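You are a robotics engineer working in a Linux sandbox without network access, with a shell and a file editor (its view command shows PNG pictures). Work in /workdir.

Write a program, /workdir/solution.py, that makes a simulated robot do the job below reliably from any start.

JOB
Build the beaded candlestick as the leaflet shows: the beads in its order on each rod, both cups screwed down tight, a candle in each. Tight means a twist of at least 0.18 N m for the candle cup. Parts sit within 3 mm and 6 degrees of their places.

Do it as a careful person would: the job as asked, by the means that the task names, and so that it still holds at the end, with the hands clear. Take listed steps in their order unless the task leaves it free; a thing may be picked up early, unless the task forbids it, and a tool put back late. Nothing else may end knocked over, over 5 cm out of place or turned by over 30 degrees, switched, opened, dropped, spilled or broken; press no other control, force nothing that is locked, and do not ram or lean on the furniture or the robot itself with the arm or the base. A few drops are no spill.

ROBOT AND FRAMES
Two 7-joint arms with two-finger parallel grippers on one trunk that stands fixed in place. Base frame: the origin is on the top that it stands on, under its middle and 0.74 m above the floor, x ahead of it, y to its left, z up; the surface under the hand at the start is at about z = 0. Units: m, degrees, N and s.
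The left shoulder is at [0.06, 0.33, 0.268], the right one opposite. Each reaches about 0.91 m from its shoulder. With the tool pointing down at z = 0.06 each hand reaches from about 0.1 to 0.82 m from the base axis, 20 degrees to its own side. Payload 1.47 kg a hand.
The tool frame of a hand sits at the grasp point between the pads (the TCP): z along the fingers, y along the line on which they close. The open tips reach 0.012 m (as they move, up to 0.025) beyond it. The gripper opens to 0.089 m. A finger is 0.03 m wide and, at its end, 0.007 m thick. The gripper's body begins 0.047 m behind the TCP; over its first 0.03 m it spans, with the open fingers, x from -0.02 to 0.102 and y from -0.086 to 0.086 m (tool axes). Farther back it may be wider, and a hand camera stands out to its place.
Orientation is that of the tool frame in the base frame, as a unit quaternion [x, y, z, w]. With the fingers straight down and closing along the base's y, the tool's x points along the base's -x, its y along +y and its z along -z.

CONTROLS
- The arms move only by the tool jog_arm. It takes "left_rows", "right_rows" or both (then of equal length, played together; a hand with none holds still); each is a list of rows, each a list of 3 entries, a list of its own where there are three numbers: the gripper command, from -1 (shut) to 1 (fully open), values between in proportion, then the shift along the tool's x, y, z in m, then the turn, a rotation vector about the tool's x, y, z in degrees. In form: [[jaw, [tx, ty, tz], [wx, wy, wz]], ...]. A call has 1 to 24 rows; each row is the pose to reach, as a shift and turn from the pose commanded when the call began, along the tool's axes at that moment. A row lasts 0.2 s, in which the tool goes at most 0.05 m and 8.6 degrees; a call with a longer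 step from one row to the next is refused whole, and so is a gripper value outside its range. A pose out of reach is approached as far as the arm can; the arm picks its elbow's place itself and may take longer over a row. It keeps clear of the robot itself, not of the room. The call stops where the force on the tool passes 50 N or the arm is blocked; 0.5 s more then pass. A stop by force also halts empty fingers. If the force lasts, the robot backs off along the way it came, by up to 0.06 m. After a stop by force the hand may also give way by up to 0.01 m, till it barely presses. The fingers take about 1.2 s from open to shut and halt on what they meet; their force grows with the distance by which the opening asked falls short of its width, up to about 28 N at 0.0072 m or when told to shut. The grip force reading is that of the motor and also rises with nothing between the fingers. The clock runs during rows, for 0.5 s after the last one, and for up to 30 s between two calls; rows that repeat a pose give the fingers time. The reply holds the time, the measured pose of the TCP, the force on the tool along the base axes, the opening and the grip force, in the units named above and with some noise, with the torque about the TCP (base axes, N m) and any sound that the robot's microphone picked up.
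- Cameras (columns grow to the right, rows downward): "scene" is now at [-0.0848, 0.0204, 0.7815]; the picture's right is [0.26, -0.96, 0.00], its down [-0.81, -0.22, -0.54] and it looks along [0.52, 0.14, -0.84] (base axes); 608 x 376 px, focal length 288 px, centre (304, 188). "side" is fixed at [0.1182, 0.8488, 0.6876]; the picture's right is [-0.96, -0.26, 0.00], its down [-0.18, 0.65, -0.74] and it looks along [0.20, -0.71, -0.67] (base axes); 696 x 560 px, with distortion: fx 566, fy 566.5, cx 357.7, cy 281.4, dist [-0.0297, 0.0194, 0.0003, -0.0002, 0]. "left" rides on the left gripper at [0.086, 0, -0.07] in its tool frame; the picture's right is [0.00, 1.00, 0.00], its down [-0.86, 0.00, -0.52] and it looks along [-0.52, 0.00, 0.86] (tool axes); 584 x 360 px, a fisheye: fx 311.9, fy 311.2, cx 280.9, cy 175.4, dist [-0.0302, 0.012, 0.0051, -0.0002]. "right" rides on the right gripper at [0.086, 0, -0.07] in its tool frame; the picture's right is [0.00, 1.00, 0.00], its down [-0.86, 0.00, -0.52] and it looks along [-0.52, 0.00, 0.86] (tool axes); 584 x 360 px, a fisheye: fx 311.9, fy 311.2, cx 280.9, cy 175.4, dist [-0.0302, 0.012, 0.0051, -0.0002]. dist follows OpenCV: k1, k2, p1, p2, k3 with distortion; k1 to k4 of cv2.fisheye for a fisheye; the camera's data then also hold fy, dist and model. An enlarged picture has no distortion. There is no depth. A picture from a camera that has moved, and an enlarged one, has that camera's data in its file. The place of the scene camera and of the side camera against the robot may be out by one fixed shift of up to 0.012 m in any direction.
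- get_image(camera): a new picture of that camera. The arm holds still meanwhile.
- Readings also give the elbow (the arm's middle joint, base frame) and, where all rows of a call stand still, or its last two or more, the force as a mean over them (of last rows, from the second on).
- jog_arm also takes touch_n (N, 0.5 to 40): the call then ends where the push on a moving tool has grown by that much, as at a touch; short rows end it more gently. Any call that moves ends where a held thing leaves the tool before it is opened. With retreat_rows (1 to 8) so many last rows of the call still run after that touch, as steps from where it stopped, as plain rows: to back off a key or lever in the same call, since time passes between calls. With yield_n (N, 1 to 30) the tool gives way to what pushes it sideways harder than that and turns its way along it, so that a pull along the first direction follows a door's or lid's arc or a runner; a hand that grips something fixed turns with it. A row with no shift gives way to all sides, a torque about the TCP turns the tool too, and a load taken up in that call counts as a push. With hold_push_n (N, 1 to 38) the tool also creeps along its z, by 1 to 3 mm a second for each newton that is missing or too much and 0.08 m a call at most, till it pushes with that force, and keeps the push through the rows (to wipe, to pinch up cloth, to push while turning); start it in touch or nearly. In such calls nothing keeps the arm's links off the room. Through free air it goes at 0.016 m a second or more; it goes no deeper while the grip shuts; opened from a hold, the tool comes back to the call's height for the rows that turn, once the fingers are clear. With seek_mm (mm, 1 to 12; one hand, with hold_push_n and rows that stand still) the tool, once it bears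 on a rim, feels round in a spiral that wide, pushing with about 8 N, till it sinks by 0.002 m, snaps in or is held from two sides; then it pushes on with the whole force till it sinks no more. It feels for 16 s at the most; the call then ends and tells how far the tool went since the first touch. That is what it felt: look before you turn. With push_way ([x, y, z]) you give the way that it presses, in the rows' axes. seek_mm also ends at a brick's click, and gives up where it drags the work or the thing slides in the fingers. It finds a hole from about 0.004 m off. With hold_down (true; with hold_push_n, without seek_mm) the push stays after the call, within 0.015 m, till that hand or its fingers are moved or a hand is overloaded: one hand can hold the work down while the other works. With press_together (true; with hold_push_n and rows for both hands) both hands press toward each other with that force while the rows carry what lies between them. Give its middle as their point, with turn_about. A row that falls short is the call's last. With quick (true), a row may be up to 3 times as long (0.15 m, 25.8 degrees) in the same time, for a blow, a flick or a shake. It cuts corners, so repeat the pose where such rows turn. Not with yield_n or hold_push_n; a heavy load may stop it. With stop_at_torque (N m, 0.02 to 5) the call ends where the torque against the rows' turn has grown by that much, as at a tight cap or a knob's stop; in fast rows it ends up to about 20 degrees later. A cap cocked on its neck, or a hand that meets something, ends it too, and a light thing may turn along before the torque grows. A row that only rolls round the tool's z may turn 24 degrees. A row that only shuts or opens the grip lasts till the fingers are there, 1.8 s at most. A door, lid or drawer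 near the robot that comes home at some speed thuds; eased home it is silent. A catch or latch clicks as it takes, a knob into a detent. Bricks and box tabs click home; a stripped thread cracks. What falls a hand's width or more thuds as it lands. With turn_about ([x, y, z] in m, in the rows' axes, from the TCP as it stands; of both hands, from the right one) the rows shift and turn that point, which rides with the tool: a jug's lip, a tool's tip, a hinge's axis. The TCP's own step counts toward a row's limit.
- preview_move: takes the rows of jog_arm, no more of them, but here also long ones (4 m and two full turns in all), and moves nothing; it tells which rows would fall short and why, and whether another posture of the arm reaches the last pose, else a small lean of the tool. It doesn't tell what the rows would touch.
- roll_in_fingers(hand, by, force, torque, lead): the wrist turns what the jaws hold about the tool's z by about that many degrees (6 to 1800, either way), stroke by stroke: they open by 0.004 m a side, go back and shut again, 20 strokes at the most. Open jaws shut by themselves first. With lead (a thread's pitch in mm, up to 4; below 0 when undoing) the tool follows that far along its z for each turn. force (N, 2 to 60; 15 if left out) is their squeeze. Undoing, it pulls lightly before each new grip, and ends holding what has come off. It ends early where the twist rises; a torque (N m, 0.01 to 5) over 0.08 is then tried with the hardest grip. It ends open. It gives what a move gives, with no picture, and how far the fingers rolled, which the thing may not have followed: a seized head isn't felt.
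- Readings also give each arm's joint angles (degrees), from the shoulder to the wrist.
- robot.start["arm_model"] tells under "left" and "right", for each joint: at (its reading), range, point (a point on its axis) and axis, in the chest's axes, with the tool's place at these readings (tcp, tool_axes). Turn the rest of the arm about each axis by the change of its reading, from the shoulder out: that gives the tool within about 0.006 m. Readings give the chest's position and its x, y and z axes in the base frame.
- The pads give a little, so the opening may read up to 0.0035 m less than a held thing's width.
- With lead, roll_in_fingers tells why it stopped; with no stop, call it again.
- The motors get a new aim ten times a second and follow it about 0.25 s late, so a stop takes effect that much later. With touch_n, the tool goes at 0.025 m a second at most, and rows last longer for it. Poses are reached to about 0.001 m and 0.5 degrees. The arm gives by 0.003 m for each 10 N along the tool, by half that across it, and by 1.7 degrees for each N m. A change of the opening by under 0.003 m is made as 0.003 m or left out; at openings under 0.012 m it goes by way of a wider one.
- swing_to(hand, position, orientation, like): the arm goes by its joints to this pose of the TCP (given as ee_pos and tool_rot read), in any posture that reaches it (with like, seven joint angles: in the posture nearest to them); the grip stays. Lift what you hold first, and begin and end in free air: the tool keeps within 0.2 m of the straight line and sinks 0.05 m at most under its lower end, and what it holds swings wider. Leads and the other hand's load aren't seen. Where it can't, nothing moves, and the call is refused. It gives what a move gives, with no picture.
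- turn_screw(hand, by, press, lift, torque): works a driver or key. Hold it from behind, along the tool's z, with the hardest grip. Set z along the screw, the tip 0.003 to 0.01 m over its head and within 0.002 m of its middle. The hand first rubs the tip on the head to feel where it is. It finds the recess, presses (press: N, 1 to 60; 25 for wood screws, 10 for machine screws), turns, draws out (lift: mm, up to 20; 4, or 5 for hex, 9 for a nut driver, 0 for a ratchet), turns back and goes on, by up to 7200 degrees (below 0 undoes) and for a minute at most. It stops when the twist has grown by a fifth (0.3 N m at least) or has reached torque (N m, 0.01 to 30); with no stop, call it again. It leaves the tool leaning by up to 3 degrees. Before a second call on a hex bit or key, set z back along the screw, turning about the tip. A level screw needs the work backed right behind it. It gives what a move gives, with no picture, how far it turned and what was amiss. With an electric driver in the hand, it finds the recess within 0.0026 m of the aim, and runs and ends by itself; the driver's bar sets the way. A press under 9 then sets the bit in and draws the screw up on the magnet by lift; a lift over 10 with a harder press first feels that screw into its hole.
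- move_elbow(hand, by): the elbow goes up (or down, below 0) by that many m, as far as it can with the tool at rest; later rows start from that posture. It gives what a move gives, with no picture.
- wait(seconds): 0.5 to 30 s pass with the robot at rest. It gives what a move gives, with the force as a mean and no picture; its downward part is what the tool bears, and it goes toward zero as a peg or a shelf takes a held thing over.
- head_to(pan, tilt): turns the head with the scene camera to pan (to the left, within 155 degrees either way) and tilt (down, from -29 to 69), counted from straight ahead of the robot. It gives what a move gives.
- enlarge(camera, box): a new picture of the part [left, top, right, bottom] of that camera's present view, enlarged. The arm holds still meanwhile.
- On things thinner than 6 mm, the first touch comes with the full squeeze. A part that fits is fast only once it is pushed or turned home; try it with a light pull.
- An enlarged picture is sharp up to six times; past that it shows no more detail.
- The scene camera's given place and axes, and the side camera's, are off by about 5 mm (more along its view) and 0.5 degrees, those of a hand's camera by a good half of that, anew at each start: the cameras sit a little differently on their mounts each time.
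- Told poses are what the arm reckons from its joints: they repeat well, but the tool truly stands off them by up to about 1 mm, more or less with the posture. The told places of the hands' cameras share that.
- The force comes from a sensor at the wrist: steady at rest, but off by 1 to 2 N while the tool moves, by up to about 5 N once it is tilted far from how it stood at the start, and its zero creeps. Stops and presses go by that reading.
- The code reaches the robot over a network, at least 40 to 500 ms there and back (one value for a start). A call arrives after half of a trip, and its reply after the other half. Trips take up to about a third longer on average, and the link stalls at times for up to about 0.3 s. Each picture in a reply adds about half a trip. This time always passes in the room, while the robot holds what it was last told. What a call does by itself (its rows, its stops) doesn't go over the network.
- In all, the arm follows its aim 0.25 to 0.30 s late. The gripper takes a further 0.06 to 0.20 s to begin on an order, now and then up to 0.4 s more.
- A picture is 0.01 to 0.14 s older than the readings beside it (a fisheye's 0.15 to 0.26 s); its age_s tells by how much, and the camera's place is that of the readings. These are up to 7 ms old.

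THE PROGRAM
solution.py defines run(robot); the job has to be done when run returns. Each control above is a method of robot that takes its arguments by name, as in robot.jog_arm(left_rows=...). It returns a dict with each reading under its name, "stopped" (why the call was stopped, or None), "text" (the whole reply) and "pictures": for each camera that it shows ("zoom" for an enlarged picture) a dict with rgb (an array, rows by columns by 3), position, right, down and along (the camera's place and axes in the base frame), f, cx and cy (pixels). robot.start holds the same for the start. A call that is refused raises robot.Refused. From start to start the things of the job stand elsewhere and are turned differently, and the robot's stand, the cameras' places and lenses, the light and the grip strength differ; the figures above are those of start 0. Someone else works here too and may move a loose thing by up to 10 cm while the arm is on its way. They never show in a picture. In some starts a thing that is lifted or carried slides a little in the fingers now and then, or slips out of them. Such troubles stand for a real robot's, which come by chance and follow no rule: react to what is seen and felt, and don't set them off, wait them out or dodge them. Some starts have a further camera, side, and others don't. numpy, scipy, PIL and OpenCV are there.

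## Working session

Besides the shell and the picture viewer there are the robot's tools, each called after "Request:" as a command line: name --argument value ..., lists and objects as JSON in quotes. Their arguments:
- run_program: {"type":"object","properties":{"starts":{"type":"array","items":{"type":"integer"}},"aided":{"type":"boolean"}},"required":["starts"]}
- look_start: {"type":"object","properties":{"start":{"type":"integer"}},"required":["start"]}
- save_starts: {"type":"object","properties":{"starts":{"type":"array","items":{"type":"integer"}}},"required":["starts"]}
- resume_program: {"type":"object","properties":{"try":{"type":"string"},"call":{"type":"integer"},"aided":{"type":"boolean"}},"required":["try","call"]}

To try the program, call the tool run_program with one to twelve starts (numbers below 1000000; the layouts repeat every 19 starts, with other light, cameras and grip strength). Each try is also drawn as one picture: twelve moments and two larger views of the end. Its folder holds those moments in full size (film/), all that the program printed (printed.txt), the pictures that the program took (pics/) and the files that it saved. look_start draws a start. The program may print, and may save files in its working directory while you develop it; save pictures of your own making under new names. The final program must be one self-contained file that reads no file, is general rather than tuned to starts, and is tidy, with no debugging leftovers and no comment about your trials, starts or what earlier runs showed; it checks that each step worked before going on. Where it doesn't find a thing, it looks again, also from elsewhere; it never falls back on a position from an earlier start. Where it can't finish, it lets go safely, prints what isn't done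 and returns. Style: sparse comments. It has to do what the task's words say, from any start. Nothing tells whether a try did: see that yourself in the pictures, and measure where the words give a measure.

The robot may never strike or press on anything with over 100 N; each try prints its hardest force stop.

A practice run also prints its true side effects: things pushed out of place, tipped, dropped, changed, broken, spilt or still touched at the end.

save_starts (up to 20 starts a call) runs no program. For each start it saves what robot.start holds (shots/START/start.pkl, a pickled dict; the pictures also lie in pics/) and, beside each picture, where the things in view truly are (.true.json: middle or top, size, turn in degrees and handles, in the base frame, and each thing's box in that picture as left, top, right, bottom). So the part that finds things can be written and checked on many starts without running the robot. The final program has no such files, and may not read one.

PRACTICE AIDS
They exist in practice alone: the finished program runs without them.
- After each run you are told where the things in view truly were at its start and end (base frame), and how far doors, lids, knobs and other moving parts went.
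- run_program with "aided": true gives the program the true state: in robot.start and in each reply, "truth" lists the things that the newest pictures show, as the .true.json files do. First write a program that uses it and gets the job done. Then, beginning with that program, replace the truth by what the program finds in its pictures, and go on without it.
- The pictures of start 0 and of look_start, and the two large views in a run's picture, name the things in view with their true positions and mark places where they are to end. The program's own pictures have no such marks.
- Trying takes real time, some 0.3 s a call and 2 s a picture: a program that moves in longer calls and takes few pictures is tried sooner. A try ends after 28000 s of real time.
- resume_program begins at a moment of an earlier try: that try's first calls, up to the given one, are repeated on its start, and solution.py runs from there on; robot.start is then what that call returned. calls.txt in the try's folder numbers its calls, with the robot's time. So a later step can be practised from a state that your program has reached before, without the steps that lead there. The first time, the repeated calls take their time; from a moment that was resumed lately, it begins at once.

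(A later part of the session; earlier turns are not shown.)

```bash
cd /workdir && wc -l src/* && ls
```

```text
    11 src/00_head.py
    84 src/10_kin.py
   292 src/20_space.py
   242 src/30_view.py
   126 src/40_shapes.py
   341 src/45_find.py
   134 src/50_rig.py
   121 src/55_world.py
   263 src/60_plan.py
   691 src/70_job.py
  2305 total
dev
pics
runs
shots
solution.py
src
start0
view
```

```bash
cd /workdir && cat src/00_head.py src/10_kin.py src/20_space.py
```

```text
import copy
import math
from collections import namedtuple
from contextlib import suppress
from functools import cache, reduce
from itertools import product

import cv2
import numpy as np
from scipy.spatial.transform import Rotation

# ---------------------------------------------------------------- arm geometry

SHOULDER = {"left": np.array([0.06, 0.33, 0.268]), "right": np.array([0.06, -0.33, 0.268])}
JOINT_SIGN = {"left": np.array([-1, 1, -1, 1, -1, 1, -1]), "right": np.ones(7)}
JOINT_LOW = np.radians([-175, -116, -175, -3, -175, -95, -175])
JOINT_HIGH = np.radians([175, 118, 175, 181, 175, 178, 175])
EASY_LOW = np.radians([-166, -66, -85, 25, -76, 18, -170])
EASY_HIGH = np.radians([166, 85, 85, 166, 76, 165, 170])
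UPPER_ARM = np.array([0.0525, 0, 0.293])
FOREARM = np.array([-0.0775, 0, 0.3425])
WRIST = np.array([-0.076, 0, 0.247])
HALF_TURN = np.diag([-1.0, -1.0, 1.0])
UP = np.array([0.0, 0.0, 1.0])


def unit(v):
    v = np.asarray(v, float)
    return v / np.maximum(np.linalg.norm(v, axis=-1, keepdims=True), 1e-12)


def about(axis, angle):
    c, s = np.cos(angle), np.sin(angle)
    i, j = (axis + 1) % 3, (axis + 2) % 3
    R = np.zeros(np.shape(angle) + (3, 3))
    R[..., axis, axis] = 1
    R[..., i, i], R[..., j, j], R[..., j, i], R[..., i, j] = c, c, s, -s
    return R


def frame_on(axis):
    """Axes whose z is the given one."""
    x = unit(np.cross(axis, (0.31, 0.95, 0.07)))
    return np.stack([x, np.cross(axis, x), axis], -1)


def tool_down(yaw, tilt=0.0):
    """Fingers down, the camera looking toward yaw; a tilt above zero lowers the camera."""
    return about(2, np.radians(yaw)) @ np.diag([-1.0, 1.0, -1.0]) @ about(1, -np.radians(tilt))


def link_frames(hand, q):
    """Origins and axes of links 1 to 6 and of the tool, for postures q (n by 7, radians)."""
    q = np.atleast_2d(q) * JOINT_SIGN[hand]
    R = [about(2, q[:, 0])]
    for k in range(1, 7):
        R.append(R[-1] @ about(1 if k % 2 else 2, q[:, k]))
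    shoulder = np.broadcast_to(SHOULDER[hand], (len(q), 3))
    elbow = shoulder + R[2] @ UPPER_ARM
    wrist = elbow + R[3] @ FOREARM
    R[6] = R[6] @ HALF_TURN
    return [shoulder, shoulder, elbow, elbow, wrist, wrist, wrist + R[5] @ WRIST], R


def postures(hand, p, R, step=4.0):
    """The easy postures that reach a tool pose, sampled along the last joint."""
    q7 = np.tile(np.radians(np.arange(-174, 174.1, step)), 2)
    side = np.repeat([1, -1], len(q7) // 2)
    R6 = R @ HALF_TURN @ about(2, -q7)
    d = p - R6 @ WRIST - SHOULDER[hand]
    a, b = np.linalg.norm(UPPER_ARM), np.linalg.norm(FOREARM)
    bend = ((d * d).sum(1) - a * a - b * b) / (2 * a * b)
    q4 = math.atan2(UPPER_ARM[0], UPPER_ARM[2]) - math.atan2(FOREARM[0], FOREARM[2]) + np.arccos(np.clip(bend, -1, 1))
    fold = about(1, q4)
    w = unit(UPPER_ARM + fold @ FOREARM)
    along = (fold[:, :, 2] * w).sum(1)
    e = fold[:, :, 2] - along[:, None] * w
    d, y6 = unit(d), R6[:, :, 1]
    y_along = (y6 * d).sum(1)
    e1 = y6 - y_along[:, None] * d
    c = -along * y_along / np.maximum(np.linalg.norm(e, axis=1) * np.linalg.norm(e1, axis=1), 1e-9)
    valid = (np.abs(bend) < 1) & (np.abs(c) < 1)
    c, e, e1 = np.clip(c, -1, 1), unit(e), unit(e1)
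    f = c[:, None] * e1 + (side * np.sqrt(1 - c * c))[:, None] * np.cross(d, e1)
    R3 = np.stack([d, f, np.cross(d, f)], 2) @ np.stack([w, e, np.cross(w, e)], 1)
    M = (R3 @ fold).transpose(0, 2, 1) @ R6
    q5, q6 = np.arctan2(-M[:, 0, 1], M[:, 1, 1]), np.arctan2(-M[:, 2, 0], M[:, 2, 2])
    found = []
    for s in (1, -1):
        q1 = np.arctan2(s * R3[:, 1, 2], s * R3[:, 0, 2])
        q3 = np.arctan2(s * R3[:, 2, 1], -s * R3[:, 2, 0])
        q2 = s * np.arccos(np.clip(R3[:, 2, 2], -1, 1))
        found.append(np.stack([q1, q2, q3, q4, q5, q6, q7], 1)[valid])
    q = np.concatenate(found) * JOINT_SIGN[hand]
    return q[((q > EASY_LOW) & (q < EASY_HIGH)).all(1)]


# ---------------------------------------------------------------- free space

# link, x, y, z, radius; the left arm mirrors y
LINK_BALLS = np.array([
    (0, 0, 0, -0.07, 0.05), (0, 0, 0, 0, 0.052),
    (1, 0, 0.075, 0, 0.05), (1, 0, 0.08, 0.06, 0.05), (1, 0, 0.07, 0.12, 0.052), (1, 0, 0, 0.14, 0.05),
    (2, -0.0525, 0, -0.10, 0.048), (2, -0.035, 0.015, -0.06, 0.048), (2, 0, 0.045, 0, 0.048), (2, 0, 0, 0, 0.046),
    (3, 0, -0.05, 0, 0.046), (3, -0.04, -0.06, 0.02, 0.046), (3, -0.0775, -0.04, 0.05, 0.048),
    (3, -0.0775, 0, 0.11, 0.046), (3, -0.0775, 0, 0.17, 0.046),
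    (4, 0, 0, -0.13, 0.044), (4, 0, -0.04, -0.09, 0.04), (4, 0, -0.065, -0.045, 0.04), (4, 0, -0.06, 0, 0.043),
    (5, 0, 0, 0, 0.043), (5, -0.076, 0, -0.012, 0.046), (5, -0.076, 0, 0.045, 0.041), (5, -0.035, 0, 0.02, 0.04),
])
BALL_LINK = LINK_BALLS[:, 0].astype(int)
TRUNK_BALLS = np.array(
    [(0.06, y, z, 0.051) for y in (0.33, -0.33) for z in np.arange(0.02, 0.19, 0.027)]
    + [(0.06 + 0.054 * math.cos(a), y + 0.054 * math.sin(a), 0.002, 0.011)
       for y in (0.33, -0.33) for a in np.arange(0, 6.28, 0.2)]
    + [(-0.02, 0.33, 0.04, 0.04), (-0.02, -0.33, 0.04, 0.04)]
    + [(0, 0, 0.01, 0.048), (0, 0, 0.045, 0.05), (0.02, 0, 0.1, 0.04), (-0.03, 0, 0.1, 0.04), (-0.09, 0, 0.1, 0.04)]
    + [(-0.02 - 0.16 * (z - 0.1), 0, z, 0.035) for z in np.arange(0.14, 0.75, 0.04)]
    + [(-0.1, 0, 0.8, 0.09)])
CORNERS = np.array([(x, y, z) for x in (-1, 1) for y in (-1, 1) for z in (-1, 1)], float)
FULL_OPEN = 0.089
PAD_HALF = 0.016


def tip_reach(width):
    """How far the finger tips stand beyond the TCP at an opening."""
    return math.sqrt(0.055 ** 2 - ((width - 0.018) / 2) ** 2) - 0.0299


def hand_boxes(width, shut_to=None):
    """Middles and half sizes of boxes round the hand; the first two are the pads, swept down to shut_to."""
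    inner = width if shut_to is None else shut_to
    tip, back, w = max(tip_reach(width), tip_reach(inner)), tip_reach(width), width / 2
    finger = [
        (-PAD_HALF, PAD_HALF, inner / 2, w + 0.007, back - 0.042, tip),
        (-0.0095, 0.0095, inner / 2 + 0.007, w + 0.0145, back - 0.052, tip - 0.008),
        (-0.014, 0.014, min(inner / 2 + 0.002, 0.014), w + 0.016, -0.05, tip - 0.041),
        (-0.008, 0.008, inner / 2 + 0.012, w + 0.032, back - 0.075, tip - 0.051),
        (-0.008, 0.008, 0.045, min(w + 0.051, 0.087), back - 0.1, tip - 0.062),
    ]
    boxes = [(x0, x1, s * y0, s * y1, z0, z1) for x0, x1, y0, y1, z0, z1 in finger for s in (1, -1)] + [
        (-0.026, 0.026, -0.051, 0.051, -0.08, -0.047), (-0.036, 0.036, -0.05, 0.05, -0.18, -0.08),
        (-0.054, -0.026, -0.016, 0.016, -0.114, -0.077), (0.073, 0.107, -0.021, 0.021, -0.094, -0.058),
        (0.03, 0.08, -0.008, 0.008, -0.12, -0.078),
    ]
    boxes = np.array(boxes).reshape(-1, 3, 2)
    return boxes.mean(2), np.abs(boxes[..., 1] - boxes[..., 0]) / 2


# The robot's own guard halts a hand well short of the shoulder posts: rings of balls (x, radius, ball, height).
GUARD_RINGS = ([(0.075, 0.0722, 0.004, 0.04)] + [(0.075, 0.0715, 0.016, z) for z in (0.055, 0.07, 0.085)]
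               + [(0.065, 0.07, 0.023, z) for z in (0.1, 0.125, 0.15, 0.175)])
GUARDED_POSTS = np.array([(x + (r - ball) * math.cos(a), y + (r - ball) * math.sin(a), z, ball)
                          for (x, r, ball, z), y in product(GUARD_RINGS, (0.33, -0.33)) for a in np.arange(-2.1, 2.11, 14 * ball)])
FEET = np.array([(0.06, 0.33, 0), (0.06, -0.33, 0), (-0.03, 0, 0)])


def as_balls(points, radius):
    return np.column_stack([points, np.full(len(points), radius)])


def box_corners(boxes):
    return (boxes[0][:, None] + CORNERS * boxes[1][:, None]).reshape(-1, 3)


def box_distance(coordinates, middle, half):
    """Signed distance to a box; the coordinates run along the first axis."""
    d = [np.abs(c - m) - h for c, m, h in zip(coordinates, middle, half)]
    return np.sqrt(sum(np.maximum(v, 0) ** 2 for v in d)) + np.minimum(reduce(np.maximum, d), 0)


def boxes_to_balls(p, R, boxes, balls):
    """Least gap between the hand's boxes at n poses and balls (m by 4, or n by m by 4)."""
    gap = np.full(len(p), 1.0)
    if balls.shape[-2]:
        local = np.ascontiguousarray(np.moveaxis((balls[..., :3] - p[:, None]) @ R, -1, 0), np.float32)
        distance = reduce(np.minimum, (box_distance(local, *box) for box in zip(*np.float32(boxes))))
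        gap = (distance - balls[..., 3]).min(1)
    return gap


def ball_gaps(a, b):
    """Least gap between two sets of balls, for each of n postures."""
    if not b.shape[-2]:
        return np.full(len(a), 1.0)
    d = np.sqrt(sum((a[:, :, None, k] - b[..., None, :, k]) ** 2 for k in range(3)))
    return (d - a[:, :, None, 3] - b[..., None, :, 3]).min((1, 2))


def arm_balls(hand, origins, axes):
    centres = LINK_BALLS[:, 1:4] * (1, 1 if hand == "right" else -1, 1)
    at = np.stack([origins[k] + axes[k] @ c for k, c in zip(BALL_LINK, centres)], 1)
    return np.concatenate([at, np.broadcast_to(LINK_BALLS[:, 4:], at.shape[:2] + (1,))], 2)


def whole_arm_balls(hand, q, width):
    origins, axes = link_frames(hand, q)
    local = [(0, 0, z, 0.052) for z in (-0.08, -0.12, -0.16)] + [(0.09, 0, -0.076, 0.03), (0.055, 0, -0.1, 0.02)]
    for s in (1, -1):
        local += [(0, s * (width / 2 + 0.005), z, 0.022) for z in (0.008, -0.02)] + [(0, s * 0.058, -0.06, 0.032)]
    local = np.array(local)
    hand_balls = np.column_stack([origins[6][0] + local[:, :3] @ axes[6][0].T, local[:, 3]])
    return np.vstack([arm_balls(hand, origins, axes)[0], hand_balls])


class Slab:
    """A flat box on the table: a parts board or the candlestick's base plate."""

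    def __init__(self, middle, yaw, half, top):
        self.middle, self.yaw, self.half, self.top = np.array(middle, float), yaw, np.array(half, float), top

    def local(self, points):
        return (points[..., :2] - self.middle) @ about(2, self.yaw)[:2, :2]

    def world(self, xy, z):
        xy = self.middle + np.asarray(xy) @ about(2, self.yaw)[:2, :2].T
        return np.concatenate([xy, np.full(xy.shape[:-1] + (1,), z)], -1)

    def outside(self, points):
        return box_distance(np.moveaxis(self.local(points), -1, 0), (0, 0), self.half)

    def gap(self, points, wider=0.0):
        a, b = self.outside(points) - wider, points[..., 2] - self.top
        return np.hypot(np.maximum(a, 0), np.maximum(b, 0)) + np.minimum(np.maximum(a, b), 0)

    def rim(self, spacing):
        """Points along the top's edges, and the edges' directions."""
        corners = self.world(self.half * [(1, 1), (-1, 1), (-1, -1), (1, -1)], self.top)
        points, ways = [], []
        for a, b in zip(corners, np.roll(corners, -1, 0)):
            t = np.linspace(0, 1, int(np.linalg.norm(b - a) / spacing) + 1, endpoint=False)[:, None]
            points.append(a + t * (b - a))
            ways.append(unit(b - a) + 0 * t)
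        return np.vstack(points), np.vstack(ways)


class Room:
    """The walls, the shelf over the back of the table and the leaflet's stand, placed by its front edge's middle."""

    SHELF_DEPTH, SHELF_Z = 0.265, 0.645
    LEAFLET_HALF, LEAFLET_RISE = 0.209, np.array([0.152, 0, 0.268])

    def __init__(self, side_wall, back_wall, leaflet, leaflet_yaw=0.0):
        self.side_wall, self.back_wall = side_wall, back_wall
        self.leaflet, self.leaflet_yaw = np.array(leaflet), leaflet_yaw

    def leaflet_gap(self, points):
        x, y, z = np.moveaxis((points - self.leaflet) @ about(2, self.leaflet_yaw), -1, 0)
        back, _, up = unit(self.LEAFLET_RISE)
        return np.maximum(np.maximum(z * back - x * up, z - self.LEAFLET_RISE[2]), np.abs(y) - self.LEAFLET_HALF)

    def gap(self, points):
        x, y, z = np.moveaxis(points, -1, 0)
        shelf = np.maximum(self.back_wall - self.SHELF_DEPTH - x, self.SHELF_Z - z)
        brackets = np.maximum(self.back_wall - 0.04 - x, 0.45 - z)
        far_end = np.maximum(self.side_wall + 1.25 - y, z - 0.12)
        return np.minimum.reduce([y - self.side_wall, self.back_wall - x, shelf, brackets, far_end,
                                  self.leaflet_gap(points)])


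class Space:
    """What one arm has to keep clear of."""

    def __init__(self, hand, room, slabs, things, other_arm):
        self.hand, self.room, self.slabs, self.things = hand, room, slabs, things
        self.robot = np.vstack([TRUNK_BALLS, other_arm])
        self.solid = np.vstack([things, self.robot + (0, 0, 0, 0.006)])
        self.guarded = np.vstack([GUARDED_POSTS, other_arm + (0, 0, 0, 0.012)])
        own = np.hypot(*(self.robot[:, :2] - SHOULDER[hand][:2]).T) < 0.09
        self.foreign = self.robot[~(own & (self.robot[:, 2] < 0.2))]
        tall = things[things[:, 2] + things[:, 3] > 0.05]
        self.tall = tall[np.unique(np.round(tall[:, :3] / 0.012), axis=0, return_index=True)[1]]

    def ground_gap(self, points):
        return np.min([points[..., 2]] + [slab.gap(points, 0.0015) for slab in self.slabs], 0)

    def hand_gap(self, p, R, boxes, sink=0.0):
        """Gap between the hand at n poses and everything but its own arm; the ground counts as lower by sink."""
        corners = p[:, None] + box_corners(boxes) @ np.swapaxes(R, -1, -2)
        gap = np.minimum(self.ground_gap(corners) + sink, self.room.gap(corners) - 0.005).min(1)
        low, high, R = corners.min(1), corners.max(1), np.broadcast_to(R, (len(p), 3, 3))
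        for start, (balls, spare) in product(range(0, len(p), 24), ((self.solid, 0), (self.guarded, 0.007))):
            part, reach = slice(start, start + 24), balls[:, 3:] + 0.03
            near = ((balls[:, :3] + reach > low[part].min(0)) & (balls[:, :3] - reach < high[part].max(0))).all(1)
            apart = boxes_to_balls(p[part], R[part], boxes, balls[near])
            gap[part] = np.minimum(gap[part], apart + spare * np.sign(apart))
        return np.minimum(gap, 0.03)

    def arm_gap(self, q, boxes):
        """Gap between the links at n postures and everything, the arm's own hand included."""
        origins, axes = link_frames(self.hand, q)
        balls = arm_balls(self.hand, origins, axes)
        moving, far = balls[:, BALL_LINK >= 1], balls[:, BALL_LINK >= 3]
        gap = (np.minimum(self.room.gap(moving[..., :3]), moving[..., 2] - 0.04) - moving[..., 3]).min(1) - 0.01
        return np.minimum.reduce([
            gap, ball_gaps(moving, self.foreign) - 0.01, ball_gaps(far, self.robot), ball_gaps(far, self.tall) - 0.015,
            ball_gaps(balls[:, BALL_LINK >= 4], balls[:, BALL_LINK <= 1]),
            boxes_to_balls(origins[6], axes[6], boxes, balls[:, BALL_LINK <= 3]) - 0.014])

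    def path_gap(self, q, boxes):
        origins, axes = link_frames(self.hand, q)
        return np.minimum(self.arm_gap(q, boxes) + 0.008, self.hand_gap(origins[6], axes[6], boxes))


def jacobian(hand, q):
    origins, axes = link_frames(hand, q)
    spin = np.stack([axes[k][:, :, 1 if k % 2 else 2] for k in range(7)], 1) * JOINT_SIGN[hand][:, None]
    lever = origins[6][:, None] - np.stack(origins, 1)
    return np.concatenate([np.cross(spin, lever), 0.3 * spin], 2).transpose(0, 2, 1), origins[6], axes[6]


def follow_line(space, q, p, R, boxes):
    """The posture in which a straight move of the tool to p, R ends, and the share of the way that the arm has clear."""
    _, (p0,), (R0,) = jacobian(space.hand, q)
    turn = Rotation.from_matrix(R @ R0.T).as_rotvec()
    steps = int(max(np.linalg.norm(p - p0) / 0.015, np.linalg.norm(turn) / 0.1)) + 1
    path = [q]
    for t in np.arange(1, steps + 1) / steps:
        aim = Rotation.from_rotvec(turn * t).as_matrix() @ R0
        for _ in range(2):
            (J,), (at,), (axes,) = jacobian(space.hand, q)
            error = np.r_[p0 + t * (p - p0) - at, 0.3 * Rotation.from_matrix(aim @ axes.T).as_rotvec()]
            q = q + J.T @ np.linalg.solve(J @ J.T + 1e-5 * np.eye(6), error)
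        if np.abs(error).max() > 0.003 or (q < JOINT_LOW + 0.07).any() or (q > JOINT_HIGH - 0.07).any():
            break
        path.append(q)
    gap = space.arm_gap(np.array(path), boxes)
    last = np.cumprod(gap > min(0.003, gap[0] - 0.001)).sum() - 1
    return path[last], last / steps


def ranked_postures(space, p, R, boxes, near):
    """Clear postures for a tool pose with their costs, the best first."""
    q = postures(space.hand, p, R, 6.0)
    q = q[link_frames(space.hand, q)[0][2][:, 2] > 0.3]
    if not len(q):
        return q, np.zeros(0)
    slack = np.minimum(q - EASY_LOW, EASY_HIGH - q)
    agility = np.linalg.svd(jacobian(space.hand, q)[0], compute_uv=False)[:, -1]
    cost = (np.abs(q - near) @ (0.15, 0.15, 0.15, 0.1, 0.12, 0.1, 0.05) + 0.15 * np.abs(q[:, [2, 4]]).sum(1)
            + 2 * np.maximum(0.25 - slack, 0).sum(1) + 20 * np.maximum(0.07 - agility, 0))
    order = np.argsort(cost)[:60]
    order = order[agility[order] > 0.025]
    q, cost = q[order], cost[order]
    if not len(q):
        return q, cost
    gap = space.arm_gap(q, boxes)
    cost = cost + 30 * np.maximum(0.03 - gap, 0)
    order = [i for i in np.argsort(cost) if gap[i] > 0.004]
    return q[order], cost[order]


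def joint_route(space, start, goal, boxes, rng):
    """Postures from start to goal that are joined by clear straight lines of the joints, or None."""
    ends = space.path_gap(np.array([start, goal]), boxes)

    def clear(a, b):
        q = np.linspace(a, b, int(np.abs(b - a).max() / 0.06) + 2)
        need = np.minimum.reduce([np.full(len(q), 0.022)] + [
            gap - 0.002 + 0.03 * np.abs(q - end).max(1) for gap, end in zip(ends, (start, goal))])
        return all((space.path_gap(q[i::4], boxes) >= need[i::4]).all() for i in range(min(4, len(q))))

    if clear(start, goal):
        return [start, goal]
    trees = [[(start, None)], [(goal, None)]]
    for attempt in range(500):
        grow, other = trees[attempt % 2], trees[1 - attempt % 2]
        spread = min(0.25 + attempt / 120, 1.3)
        aim = np.clip(start + rng.random() * (goal - start) + rng.normal(0, spread, 7), EASY_LOW, EASY_HIGH)
        parent = min(grow, key=lambda node: np.linalg.norm(node[0] - aim))
        aim = parent[0] + (aim - parent[0]) * min(1, 1.0 / np.abs(aim - parent[0]).max())
        if link_frames(space.hand, aim)[0][6][0, 2] > 0.55 or not clear(parent[0], aim):
            continue
        grow.append((aim, parent))
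        link = min(other, key=lambda node: np.linalg.norm(node[0] - aim))
        if clear(aim, link[0]):
            route = []
            for node in (grow[-1], link) if attempt % 2 == 0 else (link, grow[-1]):
                route.reverse()
                while node:
                    route.append(node[0])
                    node = node[1]
            short = [0]
            while short[-1] < len(route) - 1:
                i = short[-1]
                short.append(next(j for j in range(len(route) - 1, i, -1) if j == i + 1 or clear(route[i], route[j])))
            return [route[i] for i in short]
    return None
```

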